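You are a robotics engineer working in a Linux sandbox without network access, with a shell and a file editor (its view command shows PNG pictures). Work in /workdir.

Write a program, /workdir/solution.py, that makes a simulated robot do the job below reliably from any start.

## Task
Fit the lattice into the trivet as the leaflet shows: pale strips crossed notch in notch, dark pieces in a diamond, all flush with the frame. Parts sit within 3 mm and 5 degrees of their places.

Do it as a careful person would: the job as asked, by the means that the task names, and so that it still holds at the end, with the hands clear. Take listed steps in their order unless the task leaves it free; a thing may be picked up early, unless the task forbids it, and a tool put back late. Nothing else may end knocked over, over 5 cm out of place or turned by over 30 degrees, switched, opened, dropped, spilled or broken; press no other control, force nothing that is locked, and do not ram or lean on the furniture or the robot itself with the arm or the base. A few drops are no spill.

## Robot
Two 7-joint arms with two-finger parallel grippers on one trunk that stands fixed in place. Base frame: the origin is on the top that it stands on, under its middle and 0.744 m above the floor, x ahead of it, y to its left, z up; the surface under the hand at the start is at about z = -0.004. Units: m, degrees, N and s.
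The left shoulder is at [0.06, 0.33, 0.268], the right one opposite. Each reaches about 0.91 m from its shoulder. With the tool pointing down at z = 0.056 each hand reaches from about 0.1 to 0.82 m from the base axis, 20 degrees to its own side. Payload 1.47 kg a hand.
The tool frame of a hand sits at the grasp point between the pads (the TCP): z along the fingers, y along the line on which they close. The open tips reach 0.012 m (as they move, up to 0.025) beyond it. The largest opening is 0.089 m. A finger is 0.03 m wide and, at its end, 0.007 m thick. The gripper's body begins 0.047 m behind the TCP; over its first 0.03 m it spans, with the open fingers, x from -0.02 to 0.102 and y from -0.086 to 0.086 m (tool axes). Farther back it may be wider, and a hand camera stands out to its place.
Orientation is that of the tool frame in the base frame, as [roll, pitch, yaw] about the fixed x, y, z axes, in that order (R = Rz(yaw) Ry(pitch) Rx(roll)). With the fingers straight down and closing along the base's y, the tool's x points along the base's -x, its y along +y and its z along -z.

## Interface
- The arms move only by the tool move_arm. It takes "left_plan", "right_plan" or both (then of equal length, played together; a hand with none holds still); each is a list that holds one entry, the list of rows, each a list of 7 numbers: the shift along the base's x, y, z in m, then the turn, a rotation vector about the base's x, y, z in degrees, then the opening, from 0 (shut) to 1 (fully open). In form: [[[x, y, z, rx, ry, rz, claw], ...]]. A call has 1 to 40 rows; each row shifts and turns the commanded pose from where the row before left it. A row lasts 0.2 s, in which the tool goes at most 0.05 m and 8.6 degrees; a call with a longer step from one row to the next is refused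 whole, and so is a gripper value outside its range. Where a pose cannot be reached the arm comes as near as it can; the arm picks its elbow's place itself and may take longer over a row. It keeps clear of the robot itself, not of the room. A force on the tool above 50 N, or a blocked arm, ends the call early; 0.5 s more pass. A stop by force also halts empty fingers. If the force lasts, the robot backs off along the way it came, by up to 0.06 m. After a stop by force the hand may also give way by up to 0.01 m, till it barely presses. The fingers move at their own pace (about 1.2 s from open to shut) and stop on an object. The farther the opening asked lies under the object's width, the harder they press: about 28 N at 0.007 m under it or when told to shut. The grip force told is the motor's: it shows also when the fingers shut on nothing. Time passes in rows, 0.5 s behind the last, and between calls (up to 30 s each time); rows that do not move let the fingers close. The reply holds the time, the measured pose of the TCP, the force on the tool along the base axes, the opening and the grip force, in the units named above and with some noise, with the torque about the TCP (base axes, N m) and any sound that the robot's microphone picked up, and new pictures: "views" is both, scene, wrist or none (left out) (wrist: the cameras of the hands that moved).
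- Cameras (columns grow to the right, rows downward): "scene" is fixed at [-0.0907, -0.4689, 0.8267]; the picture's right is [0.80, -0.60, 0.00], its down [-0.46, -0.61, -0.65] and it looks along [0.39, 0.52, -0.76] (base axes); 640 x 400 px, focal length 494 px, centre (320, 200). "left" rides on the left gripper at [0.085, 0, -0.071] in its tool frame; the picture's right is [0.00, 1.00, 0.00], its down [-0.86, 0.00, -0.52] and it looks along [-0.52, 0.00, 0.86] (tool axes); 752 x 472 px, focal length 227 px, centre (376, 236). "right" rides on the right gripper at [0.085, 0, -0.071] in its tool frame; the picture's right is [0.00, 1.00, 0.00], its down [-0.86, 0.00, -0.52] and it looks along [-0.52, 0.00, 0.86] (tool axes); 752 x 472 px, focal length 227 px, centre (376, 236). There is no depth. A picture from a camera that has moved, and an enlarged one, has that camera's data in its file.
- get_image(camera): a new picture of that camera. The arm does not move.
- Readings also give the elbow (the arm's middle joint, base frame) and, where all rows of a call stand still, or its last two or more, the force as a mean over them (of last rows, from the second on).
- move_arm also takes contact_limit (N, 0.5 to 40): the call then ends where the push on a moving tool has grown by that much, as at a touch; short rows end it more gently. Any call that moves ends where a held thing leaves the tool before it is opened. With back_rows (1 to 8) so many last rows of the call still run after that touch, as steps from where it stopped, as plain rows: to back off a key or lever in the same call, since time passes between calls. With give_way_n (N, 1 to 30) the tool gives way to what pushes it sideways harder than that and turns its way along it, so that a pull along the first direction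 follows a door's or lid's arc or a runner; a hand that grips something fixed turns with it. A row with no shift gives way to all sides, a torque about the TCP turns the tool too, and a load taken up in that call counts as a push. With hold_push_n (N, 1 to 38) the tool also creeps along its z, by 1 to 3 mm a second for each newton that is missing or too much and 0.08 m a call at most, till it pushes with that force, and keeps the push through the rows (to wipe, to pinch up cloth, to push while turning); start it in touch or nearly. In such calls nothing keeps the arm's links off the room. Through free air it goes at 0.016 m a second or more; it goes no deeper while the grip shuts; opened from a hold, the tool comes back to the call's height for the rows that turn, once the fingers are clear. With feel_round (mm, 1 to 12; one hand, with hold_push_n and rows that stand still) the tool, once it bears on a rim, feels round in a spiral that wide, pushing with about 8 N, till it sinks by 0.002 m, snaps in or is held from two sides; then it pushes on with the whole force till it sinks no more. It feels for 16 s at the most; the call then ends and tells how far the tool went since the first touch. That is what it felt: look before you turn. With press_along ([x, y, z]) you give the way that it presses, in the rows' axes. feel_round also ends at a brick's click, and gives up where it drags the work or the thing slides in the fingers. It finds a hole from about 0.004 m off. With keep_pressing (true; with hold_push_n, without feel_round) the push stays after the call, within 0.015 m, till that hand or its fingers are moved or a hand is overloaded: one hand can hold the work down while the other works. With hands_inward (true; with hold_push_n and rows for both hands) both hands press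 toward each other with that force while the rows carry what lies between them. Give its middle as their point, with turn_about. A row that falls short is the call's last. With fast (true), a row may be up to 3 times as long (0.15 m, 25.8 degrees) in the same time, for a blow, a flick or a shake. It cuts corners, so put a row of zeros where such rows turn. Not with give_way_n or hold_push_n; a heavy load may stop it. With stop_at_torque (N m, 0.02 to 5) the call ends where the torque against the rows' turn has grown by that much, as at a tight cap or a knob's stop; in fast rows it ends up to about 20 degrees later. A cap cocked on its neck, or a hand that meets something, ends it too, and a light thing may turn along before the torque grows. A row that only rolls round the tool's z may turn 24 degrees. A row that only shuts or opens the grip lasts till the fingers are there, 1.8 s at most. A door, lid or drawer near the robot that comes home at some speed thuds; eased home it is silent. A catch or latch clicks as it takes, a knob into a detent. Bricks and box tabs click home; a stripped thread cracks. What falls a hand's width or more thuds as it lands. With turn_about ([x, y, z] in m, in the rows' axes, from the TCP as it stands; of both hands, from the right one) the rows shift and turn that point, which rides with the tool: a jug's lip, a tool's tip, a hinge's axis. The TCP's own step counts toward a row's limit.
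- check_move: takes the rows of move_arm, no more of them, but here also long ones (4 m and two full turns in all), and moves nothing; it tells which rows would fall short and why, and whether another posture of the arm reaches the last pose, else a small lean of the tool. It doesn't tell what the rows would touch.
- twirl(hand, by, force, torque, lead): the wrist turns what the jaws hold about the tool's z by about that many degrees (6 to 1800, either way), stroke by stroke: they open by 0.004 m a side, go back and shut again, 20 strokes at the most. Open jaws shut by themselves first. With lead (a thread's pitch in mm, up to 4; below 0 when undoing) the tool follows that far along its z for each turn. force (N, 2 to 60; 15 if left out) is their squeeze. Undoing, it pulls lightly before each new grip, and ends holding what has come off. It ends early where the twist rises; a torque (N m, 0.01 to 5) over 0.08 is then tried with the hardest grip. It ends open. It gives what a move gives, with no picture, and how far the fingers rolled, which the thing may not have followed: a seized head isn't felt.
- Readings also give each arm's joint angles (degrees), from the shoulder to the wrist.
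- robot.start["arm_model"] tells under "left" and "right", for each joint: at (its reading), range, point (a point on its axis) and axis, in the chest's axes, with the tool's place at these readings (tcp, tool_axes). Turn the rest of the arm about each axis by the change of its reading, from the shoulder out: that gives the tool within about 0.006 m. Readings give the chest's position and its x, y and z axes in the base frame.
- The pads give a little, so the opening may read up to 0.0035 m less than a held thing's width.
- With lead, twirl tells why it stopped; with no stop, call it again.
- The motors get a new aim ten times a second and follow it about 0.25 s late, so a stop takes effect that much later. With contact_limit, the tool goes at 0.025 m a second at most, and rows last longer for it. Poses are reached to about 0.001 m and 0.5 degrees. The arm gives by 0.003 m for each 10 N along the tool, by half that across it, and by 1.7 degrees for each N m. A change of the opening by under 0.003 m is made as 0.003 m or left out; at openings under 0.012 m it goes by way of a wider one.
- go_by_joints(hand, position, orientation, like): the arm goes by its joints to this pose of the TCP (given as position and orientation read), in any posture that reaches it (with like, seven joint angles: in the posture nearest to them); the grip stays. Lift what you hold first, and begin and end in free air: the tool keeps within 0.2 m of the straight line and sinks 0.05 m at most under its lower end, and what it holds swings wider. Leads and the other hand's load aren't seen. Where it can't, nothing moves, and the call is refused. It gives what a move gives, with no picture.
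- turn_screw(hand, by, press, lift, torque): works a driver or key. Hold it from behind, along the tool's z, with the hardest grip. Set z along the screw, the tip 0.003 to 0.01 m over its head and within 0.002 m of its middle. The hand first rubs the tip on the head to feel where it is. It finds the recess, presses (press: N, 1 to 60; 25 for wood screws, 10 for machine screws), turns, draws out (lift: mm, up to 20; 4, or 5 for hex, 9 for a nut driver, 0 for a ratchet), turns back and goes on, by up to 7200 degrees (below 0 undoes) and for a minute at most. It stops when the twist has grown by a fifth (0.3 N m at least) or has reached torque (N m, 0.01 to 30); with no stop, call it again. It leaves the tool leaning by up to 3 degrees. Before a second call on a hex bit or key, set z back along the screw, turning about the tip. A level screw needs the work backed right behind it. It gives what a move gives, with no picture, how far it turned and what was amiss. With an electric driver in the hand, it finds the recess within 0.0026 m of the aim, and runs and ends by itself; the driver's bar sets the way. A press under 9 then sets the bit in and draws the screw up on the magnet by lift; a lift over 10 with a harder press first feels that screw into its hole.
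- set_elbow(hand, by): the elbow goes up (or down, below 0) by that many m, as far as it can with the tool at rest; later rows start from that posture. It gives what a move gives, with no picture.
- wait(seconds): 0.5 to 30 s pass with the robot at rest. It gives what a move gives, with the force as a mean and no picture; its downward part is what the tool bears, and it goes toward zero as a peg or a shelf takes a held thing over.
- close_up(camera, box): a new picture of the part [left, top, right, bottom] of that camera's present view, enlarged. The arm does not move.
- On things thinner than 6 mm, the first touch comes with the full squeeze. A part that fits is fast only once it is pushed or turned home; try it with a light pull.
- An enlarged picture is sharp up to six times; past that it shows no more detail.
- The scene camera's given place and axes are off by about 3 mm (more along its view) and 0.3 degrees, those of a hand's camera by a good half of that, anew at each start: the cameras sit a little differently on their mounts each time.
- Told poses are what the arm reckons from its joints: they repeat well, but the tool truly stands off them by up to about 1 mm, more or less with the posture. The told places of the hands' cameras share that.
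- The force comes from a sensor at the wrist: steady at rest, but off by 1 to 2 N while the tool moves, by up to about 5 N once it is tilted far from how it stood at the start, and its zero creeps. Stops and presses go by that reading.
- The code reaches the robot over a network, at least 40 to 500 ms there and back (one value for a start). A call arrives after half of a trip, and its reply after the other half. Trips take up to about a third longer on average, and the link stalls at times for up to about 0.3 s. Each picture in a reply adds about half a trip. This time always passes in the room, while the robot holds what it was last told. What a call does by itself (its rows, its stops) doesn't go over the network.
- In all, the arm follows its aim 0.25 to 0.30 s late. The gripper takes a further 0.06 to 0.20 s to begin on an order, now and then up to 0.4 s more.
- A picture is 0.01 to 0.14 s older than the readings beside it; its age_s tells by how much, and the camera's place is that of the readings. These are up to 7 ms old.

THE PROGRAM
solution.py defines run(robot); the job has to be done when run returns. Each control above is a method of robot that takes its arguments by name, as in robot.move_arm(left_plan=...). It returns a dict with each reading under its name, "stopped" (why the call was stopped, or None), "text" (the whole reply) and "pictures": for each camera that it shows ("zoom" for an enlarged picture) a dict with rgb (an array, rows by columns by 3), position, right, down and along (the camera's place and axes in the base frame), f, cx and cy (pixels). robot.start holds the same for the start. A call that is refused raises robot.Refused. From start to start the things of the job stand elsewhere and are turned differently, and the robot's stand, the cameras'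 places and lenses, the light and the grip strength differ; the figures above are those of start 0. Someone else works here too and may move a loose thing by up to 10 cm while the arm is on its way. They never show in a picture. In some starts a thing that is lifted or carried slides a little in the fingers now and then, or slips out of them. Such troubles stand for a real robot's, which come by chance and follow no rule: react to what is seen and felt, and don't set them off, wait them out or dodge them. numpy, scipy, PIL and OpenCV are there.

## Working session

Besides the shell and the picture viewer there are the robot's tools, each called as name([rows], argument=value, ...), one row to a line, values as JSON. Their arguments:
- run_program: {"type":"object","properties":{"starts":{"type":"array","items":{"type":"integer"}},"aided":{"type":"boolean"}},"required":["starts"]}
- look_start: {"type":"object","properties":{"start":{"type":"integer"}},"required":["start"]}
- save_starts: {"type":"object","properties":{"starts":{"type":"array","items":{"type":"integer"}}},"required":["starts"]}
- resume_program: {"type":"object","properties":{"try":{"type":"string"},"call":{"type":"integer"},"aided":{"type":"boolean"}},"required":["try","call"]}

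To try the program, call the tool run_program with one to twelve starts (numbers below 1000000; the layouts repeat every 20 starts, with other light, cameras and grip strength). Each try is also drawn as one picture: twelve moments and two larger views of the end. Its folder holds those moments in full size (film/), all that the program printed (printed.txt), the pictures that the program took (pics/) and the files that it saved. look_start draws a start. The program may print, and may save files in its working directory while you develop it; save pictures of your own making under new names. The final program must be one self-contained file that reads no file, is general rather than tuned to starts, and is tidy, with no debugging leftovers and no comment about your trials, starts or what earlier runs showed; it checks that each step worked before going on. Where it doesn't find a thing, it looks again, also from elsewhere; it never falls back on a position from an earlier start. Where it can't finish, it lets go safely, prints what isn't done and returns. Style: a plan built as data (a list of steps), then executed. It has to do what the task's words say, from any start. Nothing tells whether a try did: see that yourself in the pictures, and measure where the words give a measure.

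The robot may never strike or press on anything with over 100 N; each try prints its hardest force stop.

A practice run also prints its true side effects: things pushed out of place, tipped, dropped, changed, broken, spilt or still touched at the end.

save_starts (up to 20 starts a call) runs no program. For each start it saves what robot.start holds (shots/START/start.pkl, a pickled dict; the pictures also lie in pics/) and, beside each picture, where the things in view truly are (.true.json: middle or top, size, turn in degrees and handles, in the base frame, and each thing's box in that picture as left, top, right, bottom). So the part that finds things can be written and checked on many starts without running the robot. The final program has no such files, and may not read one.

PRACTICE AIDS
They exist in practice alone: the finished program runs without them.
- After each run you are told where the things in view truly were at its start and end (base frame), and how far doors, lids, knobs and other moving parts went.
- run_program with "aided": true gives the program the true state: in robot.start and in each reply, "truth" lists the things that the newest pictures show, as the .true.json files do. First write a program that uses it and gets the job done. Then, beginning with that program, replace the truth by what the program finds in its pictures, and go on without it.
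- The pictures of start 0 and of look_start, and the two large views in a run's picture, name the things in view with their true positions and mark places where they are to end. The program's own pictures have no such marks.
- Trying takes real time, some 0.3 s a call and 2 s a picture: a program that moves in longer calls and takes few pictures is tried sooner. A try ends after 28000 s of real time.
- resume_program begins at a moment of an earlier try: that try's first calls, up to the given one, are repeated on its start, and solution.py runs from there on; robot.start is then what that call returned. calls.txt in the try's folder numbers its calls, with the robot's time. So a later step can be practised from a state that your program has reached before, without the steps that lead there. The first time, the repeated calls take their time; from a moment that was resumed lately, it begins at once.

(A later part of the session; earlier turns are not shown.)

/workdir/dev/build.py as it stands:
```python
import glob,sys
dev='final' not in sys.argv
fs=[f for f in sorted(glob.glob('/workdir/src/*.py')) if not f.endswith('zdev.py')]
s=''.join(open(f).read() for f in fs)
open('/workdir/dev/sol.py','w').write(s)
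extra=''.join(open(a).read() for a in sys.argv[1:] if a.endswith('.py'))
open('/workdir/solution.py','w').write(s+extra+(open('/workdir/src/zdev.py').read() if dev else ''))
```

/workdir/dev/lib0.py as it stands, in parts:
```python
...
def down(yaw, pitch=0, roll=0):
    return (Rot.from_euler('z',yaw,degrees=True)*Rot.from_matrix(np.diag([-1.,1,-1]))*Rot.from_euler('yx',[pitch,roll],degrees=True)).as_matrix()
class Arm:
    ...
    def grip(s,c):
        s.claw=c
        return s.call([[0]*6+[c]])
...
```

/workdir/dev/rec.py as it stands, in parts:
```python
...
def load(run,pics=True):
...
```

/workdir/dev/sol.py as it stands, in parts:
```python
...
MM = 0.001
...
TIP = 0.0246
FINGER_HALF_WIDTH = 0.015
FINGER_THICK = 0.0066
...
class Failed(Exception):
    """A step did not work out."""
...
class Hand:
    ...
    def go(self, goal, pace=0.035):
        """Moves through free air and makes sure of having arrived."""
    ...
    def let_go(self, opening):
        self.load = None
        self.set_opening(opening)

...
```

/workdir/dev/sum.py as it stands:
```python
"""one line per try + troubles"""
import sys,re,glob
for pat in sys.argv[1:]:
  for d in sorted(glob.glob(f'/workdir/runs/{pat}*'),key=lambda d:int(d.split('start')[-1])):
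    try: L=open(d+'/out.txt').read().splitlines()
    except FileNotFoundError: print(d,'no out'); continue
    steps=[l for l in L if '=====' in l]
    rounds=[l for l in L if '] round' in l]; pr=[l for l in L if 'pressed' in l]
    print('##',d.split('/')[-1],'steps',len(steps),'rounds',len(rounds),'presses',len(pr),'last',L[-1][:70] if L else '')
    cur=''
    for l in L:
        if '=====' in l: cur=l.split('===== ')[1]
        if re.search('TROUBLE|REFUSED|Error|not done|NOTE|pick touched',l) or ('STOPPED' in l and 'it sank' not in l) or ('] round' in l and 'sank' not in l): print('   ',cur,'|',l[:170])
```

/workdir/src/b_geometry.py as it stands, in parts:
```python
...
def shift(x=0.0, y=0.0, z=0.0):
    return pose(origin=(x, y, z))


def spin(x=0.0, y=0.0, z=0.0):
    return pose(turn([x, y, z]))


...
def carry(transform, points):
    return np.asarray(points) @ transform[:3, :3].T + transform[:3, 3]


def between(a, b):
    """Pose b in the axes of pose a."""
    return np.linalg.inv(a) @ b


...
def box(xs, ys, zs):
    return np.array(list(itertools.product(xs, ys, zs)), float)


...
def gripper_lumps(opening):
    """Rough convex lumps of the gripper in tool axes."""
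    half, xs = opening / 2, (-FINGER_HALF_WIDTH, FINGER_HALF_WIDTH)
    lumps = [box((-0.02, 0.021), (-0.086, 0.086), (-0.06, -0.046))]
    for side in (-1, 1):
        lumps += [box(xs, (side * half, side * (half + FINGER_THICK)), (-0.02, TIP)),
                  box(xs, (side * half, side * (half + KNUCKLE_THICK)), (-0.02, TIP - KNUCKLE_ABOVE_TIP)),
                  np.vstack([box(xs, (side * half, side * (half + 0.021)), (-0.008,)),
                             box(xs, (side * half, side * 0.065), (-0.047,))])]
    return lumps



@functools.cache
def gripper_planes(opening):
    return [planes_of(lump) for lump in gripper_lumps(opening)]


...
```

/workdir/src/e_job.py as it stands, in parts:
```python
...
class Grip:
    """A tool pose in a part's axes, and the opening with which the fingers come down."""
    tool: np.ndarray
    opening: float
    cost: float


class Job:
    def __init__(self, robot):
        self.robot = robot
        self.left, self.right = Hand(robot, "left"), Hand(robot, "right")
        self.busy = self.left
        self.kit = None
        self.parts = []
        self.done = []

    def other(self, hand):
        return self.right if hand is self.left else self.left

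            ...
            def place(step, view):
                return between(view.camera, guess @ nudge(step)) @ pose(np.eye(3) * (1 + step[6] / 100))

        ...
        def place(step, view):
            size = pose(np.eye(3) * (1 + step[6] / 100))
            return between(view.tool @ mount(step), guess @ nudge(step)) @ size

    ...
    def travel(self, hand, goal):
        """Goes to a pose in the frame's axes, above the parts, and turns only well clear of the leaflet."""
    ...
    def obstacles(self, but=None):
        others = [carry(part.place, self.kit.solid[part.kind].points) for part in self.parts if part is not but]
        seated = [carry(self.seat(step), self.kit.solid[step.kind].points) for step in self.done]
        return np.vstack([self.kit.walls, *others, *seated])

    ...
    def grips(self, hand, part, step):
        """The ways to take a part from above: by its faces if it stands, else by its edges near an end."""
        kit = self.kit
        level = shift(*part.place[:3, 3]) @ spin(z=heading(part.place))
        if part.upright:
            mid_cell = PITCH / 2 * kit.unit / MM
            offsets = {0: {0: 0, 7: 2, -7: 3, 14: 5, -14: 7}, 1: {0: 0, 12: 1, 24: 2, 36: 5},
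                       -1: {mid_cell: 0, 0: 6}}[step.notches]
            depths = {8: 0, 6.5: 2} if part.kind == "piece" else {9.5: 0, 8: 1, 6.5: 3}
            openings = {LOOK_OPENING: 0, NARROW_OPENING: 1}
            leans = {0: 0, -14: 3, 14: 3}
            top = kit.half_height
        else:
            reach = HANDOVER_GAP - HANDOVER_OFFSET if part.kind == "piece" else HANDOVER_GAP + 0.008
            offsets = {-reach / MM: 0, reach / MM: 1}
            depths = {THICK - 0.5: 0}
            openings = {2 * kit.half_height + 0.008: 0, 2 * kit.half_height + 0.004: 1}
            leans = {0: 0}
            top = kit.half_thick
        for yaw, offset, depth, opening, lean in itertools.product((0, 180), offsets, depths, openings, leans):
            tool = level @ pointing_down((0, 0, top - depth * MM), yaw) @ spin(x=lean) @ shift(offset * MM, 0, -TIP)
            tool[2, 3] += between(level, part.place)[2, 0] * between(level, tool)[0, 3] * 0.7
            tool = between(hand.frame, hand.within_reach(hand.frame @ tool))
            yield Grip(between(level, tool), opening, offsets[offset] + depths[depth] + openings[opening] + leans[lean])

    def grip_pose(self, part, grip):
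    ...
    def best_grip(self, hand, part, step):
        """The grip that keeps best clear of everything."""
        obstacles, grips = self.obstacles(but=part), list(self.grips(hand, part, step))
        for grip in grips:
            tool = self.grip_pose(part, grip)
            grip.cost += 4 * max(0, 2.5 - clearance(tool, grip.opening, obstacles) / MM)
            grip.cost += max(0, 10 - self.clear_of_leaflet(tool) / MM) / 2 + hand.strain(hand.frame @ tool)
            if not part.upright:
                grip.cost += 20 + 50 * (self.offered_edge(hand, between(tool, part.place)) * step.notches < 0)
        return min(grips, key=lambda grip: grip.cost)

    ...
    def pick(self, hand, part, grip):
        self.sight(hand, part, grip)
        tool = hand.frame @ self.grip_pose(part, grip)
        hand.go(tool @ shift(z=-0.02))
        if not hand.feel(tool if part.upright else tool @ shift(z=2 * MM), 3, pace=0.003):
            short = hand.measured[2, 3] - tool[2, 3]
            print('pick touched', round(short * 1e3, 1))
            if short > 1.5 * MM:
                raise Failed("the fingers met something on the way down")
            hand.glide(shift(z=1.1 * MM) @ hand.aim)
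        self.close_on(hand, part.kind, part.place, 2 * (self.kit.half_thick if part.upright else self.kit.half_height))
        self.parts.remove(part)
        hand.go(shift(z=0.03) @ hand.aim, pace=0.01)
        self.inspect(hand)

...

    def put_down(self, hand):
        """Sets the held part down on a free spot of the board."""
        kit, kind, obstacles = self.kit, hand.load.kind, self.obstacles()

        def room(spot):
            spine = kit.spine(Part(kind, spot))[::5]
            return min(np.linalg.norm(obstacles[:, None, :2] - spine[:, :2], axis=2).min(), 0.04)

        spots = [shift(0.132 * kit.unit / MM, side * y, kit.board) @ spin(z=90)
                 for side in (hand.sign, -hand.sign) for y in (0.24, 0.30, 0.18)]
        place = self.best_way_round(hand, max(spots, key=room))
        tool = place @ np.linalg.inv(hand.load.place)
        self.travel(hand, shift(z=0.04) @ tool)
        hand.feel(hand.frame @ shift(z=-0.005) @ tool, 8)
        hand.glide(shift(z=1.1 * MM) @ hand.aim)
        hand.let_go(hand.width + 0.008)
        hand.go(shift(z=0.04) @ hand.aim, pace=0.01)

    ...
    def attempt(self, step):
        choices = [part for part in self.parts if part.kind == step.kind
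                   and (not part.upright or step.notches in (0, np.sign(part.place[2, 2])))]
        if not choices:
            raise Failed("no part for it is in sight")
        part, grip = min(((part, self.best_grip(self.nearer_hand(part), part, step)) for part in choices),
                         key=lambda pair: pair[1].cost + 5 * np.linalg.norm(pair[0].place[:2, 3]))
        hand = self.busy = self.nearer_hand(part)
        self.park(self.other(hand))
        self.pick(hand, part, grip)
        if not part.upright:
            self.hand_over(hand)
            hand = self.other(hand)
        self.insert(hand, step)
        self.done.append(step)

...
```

View /tmp/m.png

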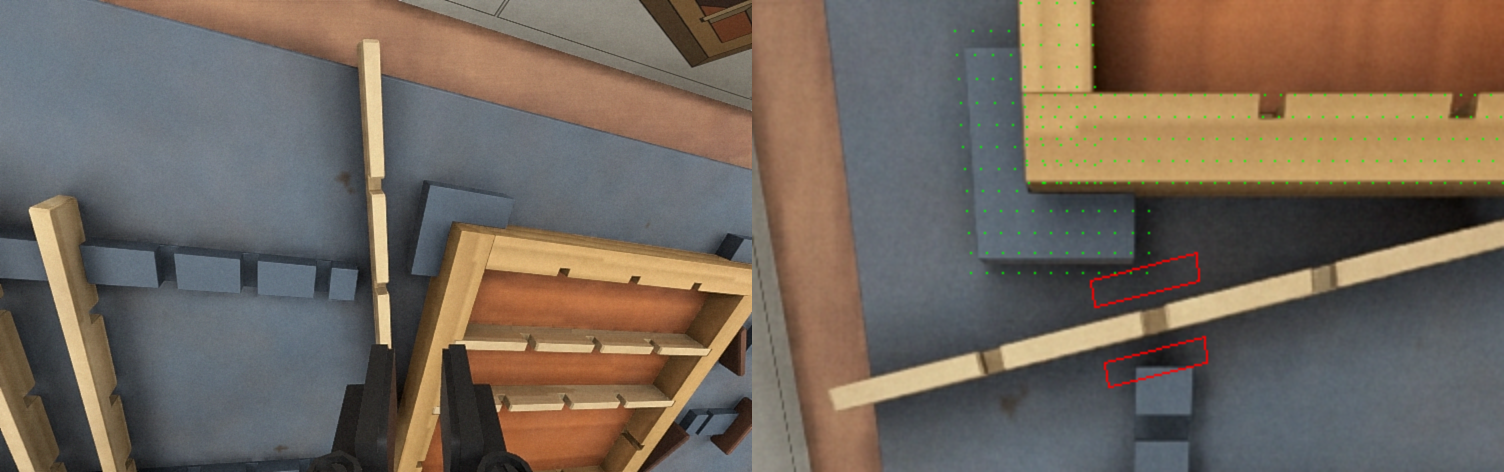

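```bash
cd /workdir && python3 - <<'E'
p='src/e_job.py'; s=open(p).read()
def rep(a,b):
    global s
    assert s.count(a)==1,a
    s=s.replace(a,b)
rep('''    """A tool pose in a part's axes, and the opening with which the fingers come down."""
    tool: np.ndarray
    opening: float
''','''    """A tool pose in a part's axes, the opening with which the fingers come down, and how short they may stop."""
    tool: np.ndarray
    opening: float
    spare: float
''')
rep('''        self.parts = []
''','''        self.parts = []
        self.bumps = []
''')
rep("np.vstack([self.kit.walls, *others, *seated])","np.vstack([self.kit.walls, *others, *seated, *self.bumps])")
rep('''            yield Grip(between(level, tool), opening, offsets[offset] + depths[depth] + openings[opening] + leans[lean])
''','''            cost = offsets[offset] + depths[depth] + openings[opening] + leans[lean]
            yield Grip(between(level, tool), opening, max(depth - 6.5, 1.5) * MM, cost)
''')
rep('''            if short > 1.5 * MM:
''','''            if short > grip.spare:
                self.bumps.append(carry(between(hand.frame, hand.measured), fingertips(grip.opening)))
''')
rep('''    def put_down(self, hand):
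        """Sets the held part down on a free spot of the board."""''','''    def put_down(self, hand, lean=0):
        """Sets the held part down on a free spot of the board; with a lean, it comes to lie on its face."""''')
rep('''        tool = place @ np.linalg.inv(hand.load.place)
        self.travel(hand, shift(z=0.04) @ tool)''','''        tool = place @ spin(x=lean) @ np.linalg.inv(hand.load.place)
        self.travel(hand, shift(z=0.06) @ tool)''')
rep('''        hand.let_go(hand.width + 0.008)
        hand.go(shift(z=0.04) @ hand.aim, pace=0.01)''','''        hand.let_go(hand.width + 0.007)
        hand.go(hand.aim @ shift(z=-0.04), pace=0.01)''')
rep('''        choices = [part for part in self.parts if part.kind == step.kind
                   and (not part.upright or step.notches in (0, np.sign(part.place[2, 2])))]
''','''        choices = [part for part in self.parts if part.kind == step.kind]
''')
rep('''            if not part.upright:
                grip.cost += 20''','''            if part.upright:
                grip.cost += 200 * (part.place[2, 2] * step.notches < 0)
            else:
                grip.cost += 20''')
rep('''            hand = self.other(hand)
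        self.insert''','''            hand = self.busy = self.other(hand)
        if step.notches * hand.load.place[2, 2] > 0:
            self.put_down(hand, lean=30)
            raise Failed("the strip had to be turned over first")
        self.insert''')
open(p,'w').write(s)
p='src/b_geometry.py'; s=open(p).read()
rep('''    return lumps


''','''    return lumps


def fingertips(opening):
    across = (opening + FINGER_THICK) / 2
    return box(np.linspace(-FINGER_HALF_WIDTH, FINGER_HALF_WIDTH, 5), (-across, across), (TIP,))

''')
open(p,'w').write(s)
E
python3 dev/build.py && python3 dev/lint.py
```

```text
unused rest
```

run_program(starts=[22,27,28,29,30,31,33,34,35,37,38,39])

```text
start 22: the program ran to its end; ended at 1125 s after 592 calls; force stops 1, the hardest at 50 N; side effects: none; picture: runs/023_start22/film.png
truly, at the start (base frame, m): notched strip middle [0.39, 0.16, 0.017], turned 2.0 degrees; notched strip middle [0.344, 0.253, 0.018], turned 2.0 degrees; notched strip middle [0.27, 0.121, 0.016], turned 4.0 degrees; notched strip middle [0.343, 0.284, 0.018], turned 2.0 degrees; notched strip middle [0.345, 0.221, 0.018], turned 2.0 degrees; notched strip middle [0.342, 0.316, 0.018], turned 2.0 degrees; pointed piece middle [0.388, -0.135, 0.016], turned -179.0 degrees; pointed piece middle [0.452, -0.203, 0.016], turned -12.0 degrees; pointed piece middle [0.494, -0.323, 0.016], turned 162.0 degrees; pointed piece middle [0.347, -0.345, 0.016], turned 171.0 degrees; pointed piece middle [0.368, -0.199, 0.016], turned -81.0 degrees; pointed piece middle [0.487, 0.002, 0.016], turned -79.0 degrees; pointed piece middle [0.412, -0.36, 0.016], turned 119.0 degrees; pointed piece middle [0.489, -0.253, 0.016], turned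 179.0 degrees; lattice frame middle [0.353, -0.003, 0.018], turned -88.0 degrees; blue jig board middle [0.353, -0.003, 0.007], turned -88.0 degrees
truly, at the end (base frame, m): notched strip middle [0.4, -0.002, 0.02], turned -88.0 degrees; notched strip middle [0.355, -0.05, 0.02], turned 2.0 degrees; notched strip middle [0.308, -0.005, 0.02], turned -88.0 degrees; notched strip middle [0.354, -0.003, 0.02], turned 2.0 degrees; notched strip middle [0.354, -0.003, 0.02], turned -88.0 degrees; notched strip middle [0.352, 0.043, 0.02], turned 2.0 degrees; pointed piece middle [0.422, 0.022, 0.02], turned 137.0 degrees; pointed piece middle [0.329, 0.065, 0.02], turned 47.0 degrees; pointed piece middle [0.473, 0.241, 0.016], turned -88.0 degrees; pointed piece middle [0.424, -0.024, 0.02], turned -133.0 degrees; pointed piece middle [0.284, 0.018, 0.02], turned -133.0 degrees; pointed piece middle [0.374, 0.067, 0.02], turned -43.0 degrees; pointed piece middle [0.412, -0.36, 0.016], turned 119.0 degrees; pointed piece middle [0.49, -0.253, 0.016], turned 179.0 degrees

start 27: the program ran to its end; ended at 635 s after 394 calls; force stops 0; side effects: none; picture: runs/023_start27/film.png
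truly, at the start (base frame, m): notched strip middle [0.37, 0.086, 0.019], turned -2.0 degrees; notched strip middle [0.374, 0.185, 0.019], turned -2.0 degrees; notched strip middle [0.371, 0.119, 0.019], turned -2.0 degrees; notched strip middle [0.376, 0.218, 0.019], turned -2.0 degrees; notched strip middle [0.373, 0.152, 0.019], turned -2.0 degrees; notched strip middle [0.377, 0.25, 0.019], turned -2.0 degrees; pointed piece middle [0.364, -0.235, 0.017], turned -130.0 degrees; pointed piece middle [0.31, -0.304, 0.019], turned -2.0 degrees; pointed piece middle [0.448, -0.319, 0.017], turned -17.0 degrees; pointed piece middle [0.476, -0.385, 0.017], turned 140.0 degrees; pointed piece middle [0.465, -0.235, 0.017], turned 137.0 degrees; pointed piece middle [0.281, -0.228, 0.017], turned 93.0 degrees; pointed piece middle [0.297, -0.428, 0.017], turned -5.0 degrees; pointed piece middle [0.364, -0.342, 0.017], turned -31.0 degrees; lattice frame middle [0.363, -0.082, 0.019], turned -92.0 degrees; blue jig board middle [0.363, -0.082, 0.007], turned -92.0 degrees
truly, at the end (base frame, m): notched strip middle [0.411, -0.085, 0.022], turned -92.0 degrees; notched strip middle [0.36, -0.131, 0.022], turned -2.0 degrees; notched strip middle [0.362, -0.083, 0.022], turned -92.0 degrees; notched strip middle [0.363, -0.083, 0.022], turned -3.0 degrees; notched strip middle [0.315, -0.081, 0.022], turned -92.0 degrees; notched strip middle [0.365, -0.035, 0.022], turned -3.0 degrees; pointed piece middle [0.436, -0.062, 0.022], turned 132.0 degrees; pointed piece middle [0.342, -0.01, 0.022], turned 42.0 degrees; pointed piece middle [0.292, -0.056, 0.022], turned 42.0 degrees; pointed piece middle [0.383, -0.156, 0.022], turned -138.0 degrees; pointed piece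 middle [0.29, -0.103, 0.022], turned -48.0 degrees; pointed piece middle [0.39, -0.012, 0.022], turned 133.0 degrees; pointed piece middle [0.335, -0.154, 0.022], turned -48.0 degrees; pointed piece middle [0.434, -0.11, 0.022], turned 42.0 degrees; lattice frame middle [0.363, -0.083, 0.019], turned -92.0 degrees; blue jig board middle [0.363, -0.082, 0.007], turned -92.0 degrees

start 28: the program ran to its end; ended at 641 s after 365 calls; force stops 0; side effects: none; picture: runs/023_start28/film.png
truly, at the start (base frame, m): notched strip middle [0.466, 0.1, 0.021], turned -175.0 degrees; notched strip middle [0.406, 0.235, 0.023], turned -7.0 degrees; notched strip middle [0.398, 0.169, 0.023], turned -7.0 degrees; notched strip middle [0.41, 0.267, 0.023], turned -7.0 degrees; notched strip middle [0.402, 0.202, 0.023], turned -7.0 degrees; notched strip middle [0.414, 0.3, 0.023], turned -7.0 degrees; pointed piece middle [0.287, -0.164, 0.021], turned 147.0 degrees; pointed piece middle [0.303, -0.248, 0.023], turned -7.0 degrees; pointed piece middle [0.358, -0.374, 0.021], turned 143.0 degrees; pointed piece middle [0.29, -0.386, 0.021], turned -28.0 degrees; pointed piece middle [0.469, -0.204, 0.021], turned -50.0 degrees; pointed piece middle [0.401, -0.178, 0.021], turned -146.0 degrees; pointed piece middle [0.468, -0.371, 0.021], turned 2.0 degrees; pointed piece middle [0.41, -0.386, 0.021], turned 103.0 degrees; lattice frame middle [0.374, -0.031, 0.024], turned -97.0 degrees; blue jig board middle [0.374, -0.031, 0.012], turned -97.0 degrees
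truly, at the end (base frame, m): notched strip middle [0.326, -0.025, 0.026], turned 83.0 degrees; notched strip middle [0.368, -0.079, 0.026], turned -7.0 degrees; notched strip middle [0.422, -0.037, 0.026], turned -97.0 degrees; notched strip middle [0.374, -0.031, 0.026], turned -7.0 degrees; notched strip middle [0.374, -0.031, 0.026], turned -97.0 degrees; notched strip middle [0.38, 0.017, 0.026], turned -7.0 degrees; pointed piece middle [0.299, -0.047, 0.026], turned -51.0 degrees; pointed piece middle [0.407, 0.038, 0.026], turned 127.0 degrees; pointed piece middle [0.443, -0.064, 0.026], turned -142.0 degrees; pointed piece middle [0.389, -0.106, 0.026], turned 38.0 degrees; pointed piece middle [0.359, 0.043, 0.026], turned 38.0 degrees; pointed piece middle [0.449, -0.016, 0.026], turned -52.0 degrees; pointed piece middle [0.305, 0.002, 0.026], turned 38.0 degrees; pointed piece middle [0.341, -0.1, 0.026], turned -52.0 degrees

start 29: the program ran to its end; ended at 588 s after 365 calls; force stops 0; side effects: none; picture: runs/023_start29/film.png
truly, at the start (base frame, m): notched strip middle [0.387, 0.169, 0.015], turned -2.0 degrees; notched strip middle [0.391, 0.269, 0.015], turned -2.0 degrees; notched strip middle [0.388, 0.202, 0.015], turned -2.0 degrees; notched strip middle [0.392, 0.302, 0.015], turned -2.0 degrees; notched strip middle [0.39, 0.236, 0.015], turned -2.0 degrees; notched strip middle [0.393, 0.336, 0.015], turned -2.0 degrees; pointed piece middle [0.366, -0.171, 0.013], turned 83.0 degrees; pointed piece middle [0.495, -0.158, 0.013], turned 165.0 degrees; pointed piece middle [0.487, -0.27, 0.013], turned 10.0 degrees; pointed piece middle [0.327, -0.31, 0.015], turned -2.0 degrees; pointed piece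 middle [0.429, -0.19, 0.015], turned -2.0 degrees; pointed piece middle [0.428, -0.231, 0.015], turned -2.0 degrees; pointed piece middle [0.391, -0.363, 0.013], turned 38.0 degrees; pointed piece middle [0.466, -0.339, 0.013], turned 175.0 degrees; lattice frame middle [0.382, -0.002, 0.015], turned -92.0 degrees; blue jig board middle [0.382, -0.002, 0.003], turned -92.0 degrees
truly, at the end (base frame, m): notched strip middle [0.431, -0.004, 0.017], turned -92.0 degrees; notched strip middle [0.381, -0.052, 0.017], turned -2.0 degrees; notched strip middle [0.382, -0.003, 0.017], turned -92.0 degrees; notched strip middle [0.382, -0.003, 0.017], turned -2.0 degrees; notched strip middle [0.334, -0.001, 0.017], turned -92.0 degrees; notched strip middle [0.384, 0.046, 0.017], turned -2.0 degrees; pointed piece middle [0.409, 0.07, 0.017], turned 133.0 degrees; pointed piece middle [0.308, -0.024, 0.017], turned -47.0 degrees; pointed piece middle [0.31, 0.024, 0.017], turned 43.0 degrees; pointed piece middle [0.455, -0.029, 0.017], turned 43.0 degrees; pointed piece middle [0.457, 0.019, 0.017], turned -47.0 degrees; pointed piece middle [0.36, 0.072, 0.017], turned 43.0 degrees; pointed piece middle [0.356, -0.075, 0.017], turned -47.0 degrees; pointed piece middle [0.404, -0.077, 0.017], turned -137.0 degrees

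start 30: the program ran to its end; ended at 530 s after 365 calls; force stops 0; side effects: none; picture: runs/023_start30/film.png
truly, at the start (base frame, m): notched strip middle [0.299, 0.205, 0.012], turned 7.0 degrees; notched strip middle [0.288, 0.299, 0.012], turned 7.0 degrees; notched strip middle [0.296, 0.237, 0.012], turned 7.0 degrees; notched strip middle [0.285, 0.33, 0.012], turned 7.0 degrees; notched strip middle [0.292, 0.268, 0.012], turned 7.0 degrees; notched strip middle [0.281, 0.362, 0.012], turned 7.0 degrees; pointed piece middle [0.349, -0.125, 0.01], turned -105.0 degrees; pointed piece middle [0.257, -0.12, 0.01], turned 99.0 degrees; pointed piece middle [0.345, -0.244, 0.011], turned 13.0 degrees; pointed piece middle [0.388, -0.314, 0.01], turned -137.0 degrees; pointed piece middle [0.448, 0.081, 0.01], turned -62.0 degrees; pointed piece middle [0.458, -0.1, 0.01], turned -104.0 degrees; pointed piece middle [0.486, -0.18, 0.01], turned -163.0 degrees; pointed piece middle [0.492, -0.267, 0.01], turned 164.0 degrees; lattice frame middle [0.318, 0.044, 0.013], turned -83.0 degrees; lattice trivet leaflet middle [0.591, 0.073, 0.123], turned -82.0 degrees
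truly, at the end (base frame, m): notched strip middle [0.364, 0.049, 0.015], turned -83.0 degrees; notched strip middle [0.324, -0.002, 0.015], turned 7.0 degrees; notched strip middle [0.318, 0.044, 0.015], turned -83.0 degrees; notched strip middle [0.318, 0.044, 0.015], turned 7.0 degrees; notched strip middle [0.272, 0.039, 0.015], turned -83.0 degrees; notched strip middle [0.313, 0.09, 0.015], turned 7.0 degrees; pointed piece middle [0.385, 0.075, 0.015], turned 141.0 degrees; pointed piece middle [0.333, 0.116, 0.015], turned 142.0 degrees; pointed piece middle [0.247, 0.059, 0.015], turned 52.0 degrees; pointed piece middle [0.35, -0.022, 0.015], turned -128.0 degrees; pointed piece middle [0.303, -0.027, 0.015], turned -38.0 degrees; pointed piece middle [0.287, 0.11, 0.015], turned -128.0 degrees; pointed piece middle [0.252, 0.013, 0.015], turned -38.0 degrees; pointed piece middle [0.39, 0.029, 0.015], turned -128.0 degrees

start 31: the program ran to its end; ended at 849 s after 441 calls; force stops 0; side effects: none; picture: runs/023_start31/film.png
truly, at the start (base frame, m): notched strip middle [0.343, 0.191, 0.02], turned 4.0 degrees; notched strip middle [0.336, 0.286, 0.02], turned 4.0 degrees; notched strip middle [0.341, 0.223, 0.02], turned 4.0 degrees; notched strip middle [0.334, 0.318, 0.02], turned 4.0 degrees; notched strip middle [0.338, 0.255, 0.02], turned 4.0 degrees; notched strip middle [0.332, 0.35, 0.02], turned 4.0 degrees; pointed piece middle [0.325, -0.152, 0.02], turned 4.0 degrees; pointed piece middle [0.489, -0.109, 0.018], turned 50.0 degrees; pointed piece middle [0.485, -0.213, 0.018], turned -110.0 degrees; pointed piece middle [0.452, -0.334, 0.018], turned -4.0 degrees; pointed piece middle [0.419,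 -0.145, 0.02], turned 4.0 degrees; pointed piece middle [0.422, -0.184, 0.02], turned 4.0 degrees; pointed piece middle [0.362, -0.318, 0.018], turned -88.0 degrees; pointed piece middle [0.436, -0.3, 0.018], turned 175.0 degrees; lattice trivet leaflet middle [0.632, 0.045, 0.13], turned -87.0 degrees; lattice frame middle [0.355, 0.028, 0.021], turned -86.0 degrees
truly, at the end (base frame, m): notched strip middle [0.401, 0.031, 0.023], turned -86.0 degrees; notched strip middle [0.358, -0.019, 0.023], turned 4.0 degrees; notched strip middle [0.354, 0.028, 0.023], turned -86.0 degrees; notched strip middle [0.355, 0.028, 0.023], turned 4.0 degrees; notched strip middle [0.308, 0.024, 0.023], turned -86.0 degrees; notched strip middle [0.351, 0.074, 0.023], turned 4.0 degrees; pointed piece middle [0.373, 0.099, 0.023], turned 139.0 degrees; pointed piece middle [0.336, -0.044, 0.023], turned -41.0 degrees; pointed piece middle [0.283, 0.046, 0.023], turned -131.0 degrees; pointed piece middle [0.426, 0.01, 0.023], turned 49.0 degrees; pointed piece middle [0.423, 0.056, 0.023], turned -41.0 degrees; pointed piece middle [0.326, 0.096, 0.023], turned 49.0 degrees; pointed piece middle [0.383, -0.041, 0.023], turned 49.0 degrees; pointed piece middle [0.286, -0.001, 0.023], turned 139.0 degrees

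start 33: the program ran to its end; ended at 626 s after 355 calls; force stops 0; side effects: none; picture: runs/023_start33/film.png
truly, at the start (base frame, m): notched strip middle [0.33, 0.149, 0.021], turned -173.0 degrees; notched strip middle [0.324, 0.279, 0.023], turned 5.0 degrees; notched strip middle [0.33, 0.211, 0.023], turned 5.0 degrees; notched strip middle [0.321, 0.312, 0.023], turned 5.0 degrees; notched strip middle [0.327, 0.245, 0.023], turned 5.0 degrees; notched strip middle [0.318, 0.346, 0.023], turned 5.0 degrees; pointed piece middle [0.471, -0.166, 0.021], turned 70.0 degrees; pointed piece middle [0.445, -0.121, 0.021], turned -1.0 degrees; pointed piece middle [0.322, -0.373, 0.021], turned 93.0 degrees; pointed piece middle [0.382, -0.331, 0.021], turned -42.0 degrees; pointed piece middle [0.294, -0.158, 0.021], turned -125.0 degrees; pointed piece middle [0.353, -0.15, 0.021], turned -123.0 degrees; pointed piece middle [0.484, -0.338, 0.021], turned -94.0 degrees; pointed piece middle [0.448, -0.334, 0.021], turned -111.0 degrees; lattice frame middle [0.349, 0.004, 0.024], turned -85.0 degrees; blue jig board middle [0.349, 0.004, 0.011], turned -85.0 degrees
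truly, at the end (base frame, m): notched strip middle [0.399, 0.008, 0.026], turned 95.0 degrees; notched strip middle [0.354, -0.046, 0.026], turned 5.0 degrees; notched strip middle [0.349, 0.004, 0.026], turned -85.0 degrees; notched strip middle [0.349, 0.004, 0.026], turned 5.0 degrees; notched strip middle [0.3, -0.001, 0.026], turned -85.0 degrees; notched strip middle [0.345, 0.053, 0.026], turned 5.0 degrees; pointed piece middle [0.318, 0.076, 0.026], turned 50.0 degrees; pointed piece middle [0.277, -0.028, 0.026], turned 140.0 degrees; pointed piece middle [0.331, -0.073, 0.026], turned 141.0 degrees; pointed piece middle [0.273, 0.022, 0.026], turned 50.0 degrees; pointed piece middle [0.367, 0.08, 0.026], turned -40.0 degrees; pointed piece middle [0.421, 0.035, 0.026], turned 140.0 degrees; pointed piece middle [0.381, -0.068, 0.026], turned -130.0 degrees; pointed piece middle [0.426, -0.014, 0.026], turned -130.0 degrees

start 34: the program ran to its end; ended at 597 s after 362 calls; force stops 0; side effects: none; picture: runs/023_start34/film.png
truly, at the start (base frame, m): notched strip middle [0.345, 0.247, 0.021], turned 0.0 degrees; notched strip middle [0.344, 0.349, 0.021], turned 0.0 degrees; notched strip middle [0.345, 0.281, 0.021], turned 0.0 degrees; notched strip middle [0.344, 0.383, 0.021], turned 0.0 degrees; notched strip middle [0.345, 0.315, 0.021], turned 0.0 degrees; notched strip middle [0.344, 0.417, 0.021], turned 0.0 degrees; pointed piece middle [0.346, -0.065, 0.019], turned 27.0 degrees; pointed piece middle [0.451, -0.081, 0.019], turned 18.0 degrees; pointed piece middle [0.341, -0.276, 0.019], turned -130.0 degrees; pointed piece middle [0.304, -0.244, 0.021], turned 0.0 degrees; pointed piece middle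 [0.403, -0.118, 0.021], turned 0.0 degrees; pointed piece middle [0.403, -0.16, 0.021], turned 0.0 degrees; pointed piece middle [0.438, -0.312, 0.019], turned 54.0 degrees; pointed piece middle [0.29, -0.281, 0.019], turned -60.0 degrees; lattice trivet leaflet middle [0.632, 0.066, 0.129], turned -89.0 degrees; lattice frame middle [0.346, 0.072, 0.021], turned -90.0 degrees
truly, at the end (base frame, m): notched strip middle [0.397, 0.072, 0.024], turned -90.0 degrees; notched strip middle [0.347, 0.021, 0.024], turned 0.0 degrees; notched strip middle [0.347, 0.071, 0.024], turned -90.0 degrees; notched strip middle [0.347, 0.071, 0.024], turned 0.0 degrees; notched strip middle [0.297, 0.071, 0.024], turned -90.0 degrees; notched strip middle [0.346, 0.121, 0.024], turned 0.0 degrees; pointed piece middle [0.272, 0.046, 0.024], turned 135.0 degrees; pointed piece middle [0.422, 0.047, 0.024], turned 45.0 degrees; pointed piece middle [0.272, 0.095, 0.024], turned -135.0 degrees; pointed piece middle [0.322, 0.146, 0.024], turned 46.0 degrees; pointed piece middle [0.422, 0.097, 0.024], turned 135.0 degrees; pointed piece middle [0.371, 0.147, 0.024], turned 135.0 degrees; pointed piece middle [0.322, -0.004, 0.024], turned 135.0 degrees; pointed piece middle [0.372, -0.003, 0.024], turned 45.0 degrees; lattice frame middle [0.347, 0.071, 0.021], turned -90.0 degrees; veneer press platen middle [0.428, -0.838, 0.189], slid to 0.0 (shut 0.0, open 0.05)
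truly, parts that move: veneer press platen slides from 0 (shut) to 50 (open) mm: 0 at the start, 0 to 0 on the way, 0 at the end

start 35: the program ran to its end; ended at 619 s after 373 calls; force stops 0; side effects: none; picture: runs/023_start35/film.png
truly, at the start (base frame, m): notched strip middle [0.369, 0.151, 0.019], turned 0.0 degrees; notched strip middle [0.363, 0.281, 0.021], turned 3.0 degrees; notched strip middle [0.366, 0.217, 0.021], turned 3.0 degrees; notched strip middle [0.361, 0.313, 0.021], turned 3.0 degrees; notched strip middle [0.364, 0.249, 0.021], turned 3.0 degrees; notched strip middle [0.359, 0.345, 0.021], turned 3.0 degrees; pointed piece middle [0.483, -0.124, 0.019], turned -169.0 degrees; pointed piece middle [0.344, -0.202, 0.021], turned 3.0 degrees; pointed piece middle [0.345, -0.321, 0.019], turned 17.0 degrees; pointed piece middle [0.348, -0.281, 0.021], turned 3.0 degrees; pointed piece middle [0.402, -0.156, 0.019], turned -69.0 degrees; pointed piece middle [0.52, -0.191, 0.019], turned 158.0 degrees; pointed piece middle [0.406, -0.264, 0.019], turned 109.0 degrees; pointed piece middle [0.523, -0.272, 0.019], turned -145.0 degrees; lattice frame middle [0.376, 0.02, 0.022], turned -87.0 degrees; lattice trivet leaflet middle [0.658, -0.034, 0.131], turned -87.0 degrees
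truly, at the end (base frame, m): notched strip middle [0.329, 0.017, 0.024], turned -87.0 degrees; notched strip middle [0.378, -0.028, 0.024], turned 3.0 degrees; notched strip middle [0.423, 0.021, 0.024], turned -87.0 degrees; notched strip middle [0.376, 0.019, 0.024], turned 3.0 degrees; notched strip middle [0.376, 0.019, 0.024], turned -87.0 degrees; notched strip middle [0.374, 0.066, 0.024], turned 3.0 degrees; pointed piece middle [0.446, 0.046, 0.024], turned 138.0 degrees; pointed piece middle [0.397, 0.091, 0.024], turned 138.0 degrees; pointed piece middle [0.403, -0.051, 0.024], turned 48.0 degrees; pointed piece middle [0.304, 0.039, 0.024], turned 47.0 degrees; pointed piece middle [0.349, 0.088, 0.024], turned -132.0 degrees; pointed piece middle [0.307, -0.008, 0.024], turned 137.0 degrees; pointed piece middle [0.356, -0.053, 0.024], turned 138.0 degrees; pointed piece middle [0.448, -0.001, 0.024], turned -132.0 degrees

start 37: the program ran to its end; ended at 684 s after 448 calls; force stops 0; side effects: none; picture: runs/023_start37/film.png
truly, at the start (base frame, m): notched strip middle [0.319, 0.177, 0.015], turned 1.0 degrees; notched strip middle [0.317, 0.273, 0.015], turned 1.0 degrees; notched strip middle [0.318, 0.209, 0.015], turned 1.0 degrees; notched strip middle [0.317, 0.305, 0.015], turned 1.0 degrees; notched strip middle [0.318, 0.241, 0.015], turned 1.0 degrees; notched strip middle [0.316, 0.337, 0.015], turned 1.0 degrees; pointed piece middle [0.455, 0.019, 0.014], turned -90.0 degrees; pointed piece middle [0.283, -0.208, 0.015], turned 1.0 degrees; pointed piece middle [0.292, -0.323, 0.014], turned -145.0 degrees; pointed piece middle [0.439, -0.214, 0.014], turned -114.0 degrees; pointed piece middle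 [0.426, -0.145, 0.014], turned 122.0 degrees; pointed piece middle [0.377, -0.207, 0.015], turned 1.0 degrees; pointed piece middle [0.365, -0.314, 0.014], turned -15.0 degrees; pointed piece middle [0.467, -0.301, 0.014], turned -41.0 degrees; lattice trivet leaflet middle [0.601, 0.079, 0.125], turned -90.0 degrees; lattice frame middle [0.322, 0.011, 0.016], turned -89.0 degrees
truly, at the end (base frame, m): notched strip middle [0.369, 0.013, 0.018], turned -89.0 degrees; notched strip middle [0.323, -0.035, 0.018], turned 1.0 degrees; notched strip middle [0.322, 0.012, 0.018], turned -89.0 degrees; notched strip middle [0.322, 0.012, 0.018], turned 1.0 degrees; notched strip middle [0.274, 0.011, 0.018], turned -89.0 degrees; notched strip middle [0.321, 0.059, 0.018], turned 1.0 degrees; pointed piece middle [0.299, -0.059, 0.018], turned -44.0 degrees; pointed piece middle [0.392, 0.036, 0.018], turned 136.0 degrees; pointed piece middle [0.393, -0.011, 0.018], turned -134.0 degrees; pointed piece middle [0.297, 0.082, 0.018], turned -134.0 degrees; pointed piece middle [0.344, 0.082, 0.018], turned -44.0 degrees; pointed piece middle [0.251, -0.013, 0.018], turned 136.0 degrees; pointed piece middle [0.25, 0.034, 0.018], turned 46.0 degrees; pointed piece middle [0.347, -0.059, 0.018], turned 46.0 degrees

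start 38: the program ran to its end; ended at 829 s after 443 calls; force stops 0; side effects: none; picture: runs/023_start38/film.png
truly, at the start (base frame, m): notched strip middle [0.326, 0.19, 0.02], turned 1.0 degrees; notched strip middle [0.324, 0.288, 0.02], turned 1.0 degrees; notched strip middle [0.325, 0.222, 0.02], turned 1.0 degrees; notched strip middle [0.323, 0.321, 0.02], turned 1.0 degrees; notched strip middle [0.325, 0.255, 0.02], turned 1.0 degrees; notched strip middle [0.323, 0.354, 0.02], turned 1.0 degrees; pointed piece middle [0.433, -0.135, 0.018], turned -100.0 degrees; pointed piece middle [0.374, -0.12, 0.018], turned 171.0 degrees; pointed piece middle [0.326, -0.359, 0.018], turned -171.0 degrees; pointed piece middle [0.466, -0.302, 0.018], turned 92.0 degrees; pointed piece middle [0.385, -0.162, 0.02], turned 1.0 degrees; pointed piece middle [0.386, -0.202, 0.02], turned 1.0 degrees; pointed piece middle [0.299, -0.328, 0.018], turned -11.0 degrees; pointed piece middle [0.41, -0.352, 0.018], turned -122.0 degrees; lattice trivet leaflet middle [0.612, 0.032, 0.13], turned -88.0 degrees; lattice frame middle [0.329, 0.021, 0.021], turned -89.0 degrees
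truly, at the end (base frame, m): notched strip middle [0.378, 0.022, 0.023], turned -89.0 degrees; notched strip middle [0.33, -0.027, 0.023], turned 1.0 degrees; notched strip middle [0.33, 0.021, 0.023], turned -89.0 degrees; notched strip middle [0.33, 0.021, 0.023], turned 1.0 degrees; notched strip middle [0.281, 0.02, 0.023], turned -89.0 degrees; notched strip middle [0.329, 0.069, 0.023], turned 1.0 degrees; pointed piece middle [0.304, 0.093, 0.023], turned -134.0 degrees; pointed piece middle [0.402, 0.046, 0.023], turned -44.0 degrees; pointed piece middle [0.402, -0.002, 0.023], turned -134.0 degrees; pointed piece middle [0.355, -0.051, 0.023], turned 46.0 degrees; pointed piece middle [0.352, 0.094, 0.023], turned 136.0 degrees; pointed piece middle [0.257, 0.044, 0.023], turned 47.0 degrees; pointed piece middle [0.258, -0.005, 0.023], turned -44.0 degrees; pointed piece middle [0.307, -0.052, 0.023], turned -43.0 degrees

start 39: the program ran to its end; ended at 627 s after 349 calls; force stops 0; side effects: none; picture: runs/023_start39/film.png
truly, at the start (base frame, m): notched strip middle [0.305, 0.093, 0.013], turned 1.0 degrees; notched strip middle [0.304, 0.189, 0.013], turned 1.0 degrees; notched strip middle [0.304, 0.125, 0.013], turned 1.0 degrees; notched strip middle [0.303, 0.221, 0.013], turned 1.0 degrees; notched strip middle [0.304, 0.157, 0.013], turned 1.0 degrees; notched strip middle [0.303, 0.253, 0.013], turned 1.0 degrees; pointed piece middle [0.342, -0.238, 0.011], turned 93.0 degrees; pointed piece middle [0.285, -0.261, 0.011], turned 90.0 degrees; pointed piece middle [0.432, -0.405, 0.011], turned 121.0 degrees; pointed piece middle [0.304, -0.429, 0.011], turned 46.0 degrees; pointed piece middle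 [0.443, -0.24, 0.011], turned -171.0 degrees; pointed piece middle [0.394, -0.24, 0.011], turned 90.0 degrees; pointed piece middle [0.431, -0.324, 0.011], turned -45.0 degrees; pointed piece middle [0.37, -0.43, 0.011], turned 106.0 degrees; lattice trivet leaflet middle [0.595, -0.068, 0.123], turned -89.0 degrees; lattice frame middle [0.307, -0.072, 0.013], turned -89.0 degrees
truly, at the end (base frame, m): notched strip middle [0.354, -0.072, 0.016], turned -89.0 degrees; notched strip middle [0.308, -0.119, 0.016], turned 1.0 degrees; notched strip middle [0.307, -0.072, 0.016], turned -89.0 degrees; notched strip middle [0.307, -0.072, 0.016], turned 1.0 degrees; notched strip middle [0.26, -0.073, 0.016], turned -89.0 degrees; notched strip middle [0.307, -0.025, 0.016], turned 1.0 degrees; pointed piece middle [0.378, -0.048, 0.016], turned -44.0 degrees; pointed piece middle [0.33, -0.001, 0.016], turned 135.0 degrees; pointed piece middle [0.236, -0.049, 0.016], turned -135.0 degrees; pointed piece middle [0.332, -0.143, 0.016], turned 46.0 degrees; pointed piece middle [0.237, -0.097, 0.016], turned -44.0 degrees; pointed piece middle [0.285, -0.143, 0.016], turned -44.0 degrees; pointed piece middle [0.283, -0.002, 0.016], turned 46.0 degrees; pointed piece middle [0.378, -0.095, 0.016], turned -134.0 degrees; lattice frame middle [0.307, -0.072, 0.013], turned -89.0 degrees; blue jig board middle [0.307, -0.072, 0.002], turned -89.0 degrees
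```

```bash
cd /workdir; python3 dev/sum.py 023 | sed 's/; the commanded pose is now the measured one//; s/rounds 0//'; du -sh runs; df -h /workdir | tail -1
```

```text
## 023_start22 steps 11  presses 4 last [591] not done: right piece 1 gave up
    right piece 1 | [285] STOPPED stopped in row 1 (right hand): the force on the tool passed its limit at 50 N (the readings are from after the stop); the commanded pose is now the measured
    right piece 1 | [285] TROUBLE the right hand did not get where it should
    right piece 1 | [311] NOTE missing part
    right piece 1 | [329] NOTE blocked
    right piece 1 | [335] NOTE blocked
    right piece 1 | [341] NOTE blocked
    right piece 1 | [347] NOTE blocked
    right piece 1 | [348] TROUBLE the part does not go into its seat
    right piece 1 | [382] NOTE missing part
    right piece 1 | [398] NOTE blocked
    right piece 1 | [404] NOTE blocked
    right piece 1 | [410] NOTE blocked
    right piece 1 | [416] NOTE blocked
    right piece 1 | [417] TROUBLE the part does not go into its seat
    right piece 1 | [451] NOTE missing part
    right piece 1 | [468] NOTE blocked
    right piece 1 | [474] NOTE blocked
    right piece 1 | [480] NOTE blocked
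    right piece 1 | [486] NOTE blocked
    right piece 1 | [487] TROUBLE the part does not go into its seat
    right piece 1 | [521] NOTE missing part
    right piece 1 | [538] NOTE blocked
    right piece 1 | [544] NOTE blocked
    right piece 1 | [550] NOTE blocked
    right piece 1 | [556] NOTE blocked
    right piece 1 | [557] TROUBLE the part does not go into its seat
    right piece 1 | [591] NOTE missing part
    right piece 1 | [591] not done: right piece 1 gave up
## 023_start27 steps 14  presses 8 last [393] pressed [-0.1]
    upper strip 1 | [138] NOTE blocked
    upper strip 1 | [148] NOTE blocked
    upper strip 2 | [180] NOTE blocked
    upper strip 2 | [190] NOTE blocked
    upper strip 3 | [222] NOTE blocked
## 023_start28 steps 14  presses 9 last [364] pressed [0.3]
    lower strip 3 | [101] pick touched 2.5
    lower strip 3 | [117] NOTE blocked
## 023_start29 steps 14  presses 8 last [364] pressed [-0.4]
    upper strip 1 | [138] NOTE blocked
    upper strip 1 | [148] NOTE blocked
## 023_start30 steps 14  presses 8 last [364] pressed [-0.4]
    upper strip 1 | [138] NOTE blocked
    upper strip 1 | [148] NOTE blocked
## 023_start31 steps 14  presses 8 last [440] pressed [-0.]
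    left piece 1 | [191] STOPPED stopped in row 3 (right hand): the held thing left the tool
    left piece 1 | [191] TROUBLE the part slipped out of the fingers
    right piece 1 | [288] STOPPED stopped in row 3 (right hand): the held thing left the tool
    right piece 1 | [288] TROUBLE the part slipped out of the fingers
    right piece 1 | [310] STOPPED stopped in row 5 (right hand): the held thing left the tool
    right piece 1 | [310] TROUBLE the part slipped out of the fingers
    right piece 4 | [390] pick touched 8.0
    right piece 4 | [390] TROUBLE the fingers met something on the way down
    right piece 4 | [412] pick touched 0.1
## 023_start33 steps 14  presses 8 last [354] pressed [-0.2]
    upper strip 2 | [160] NOTE blocked
## 023_start34 steps 14  presses 8 last [361] pressed [-0.3]
    upper strip 1 | [138] NOTE blocked
    upper strip 1 | [148] NOTE blocked
## 023_start35 steps 14  presses 8 last [372] pressed [0.1]
    lower strip 2 | [94] NOTE blocked
    upper strip 1 | [148] NOTE blocked
    upper strip 1 | [158] NOTE blocked
## 023_start37 steps 14  presses 8 last [447] pressed [-0.]
    upper strip 1 | [138] NOTE blocked
    upper strip 1 | [148] NOTE blocked
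    left piece 1 | [220] NOTE blocked
    left piece 1 | [226] NOTE blocked
    left piece 1 | [232] NOTE blocked
    left piece 1 | [238] NOTE blocked
    left piece 1 | [239] TROUBLE the part does not go into its seat
    right piece 4 | [402] TROUBLE the part is no longer where it was
## 023_start38 steps 14  presses 8 last [442] pressed [-0.5]
    upper strip 1 | [138] NOTE blocked
    upper strip 1 | [148] NOTE blocked
    upper strip 3 | [202] NOTE blocked
    upper strip 3 | [212] NOTE blocked
    left piece 4 | [292] STOPPED stopped in row 3 (right hand): the held thing left the tool
    left piece 4 | [292] TROUBLE the part slipped out of the fingers
    right piece 1 | [333] STOPPED stopped in row 11 (right hand): the held thing left the tool
    right piece 1 | [333] TROUBLE the part slipped out of the fingers
    right piece 4 | [414] pick touched 0.4
## 023_start39 steps 14  presses 8 last [348] pressed [-0.2]
1.7G	runs
/dev/vda        252G  3.2G   78G   4% /
```

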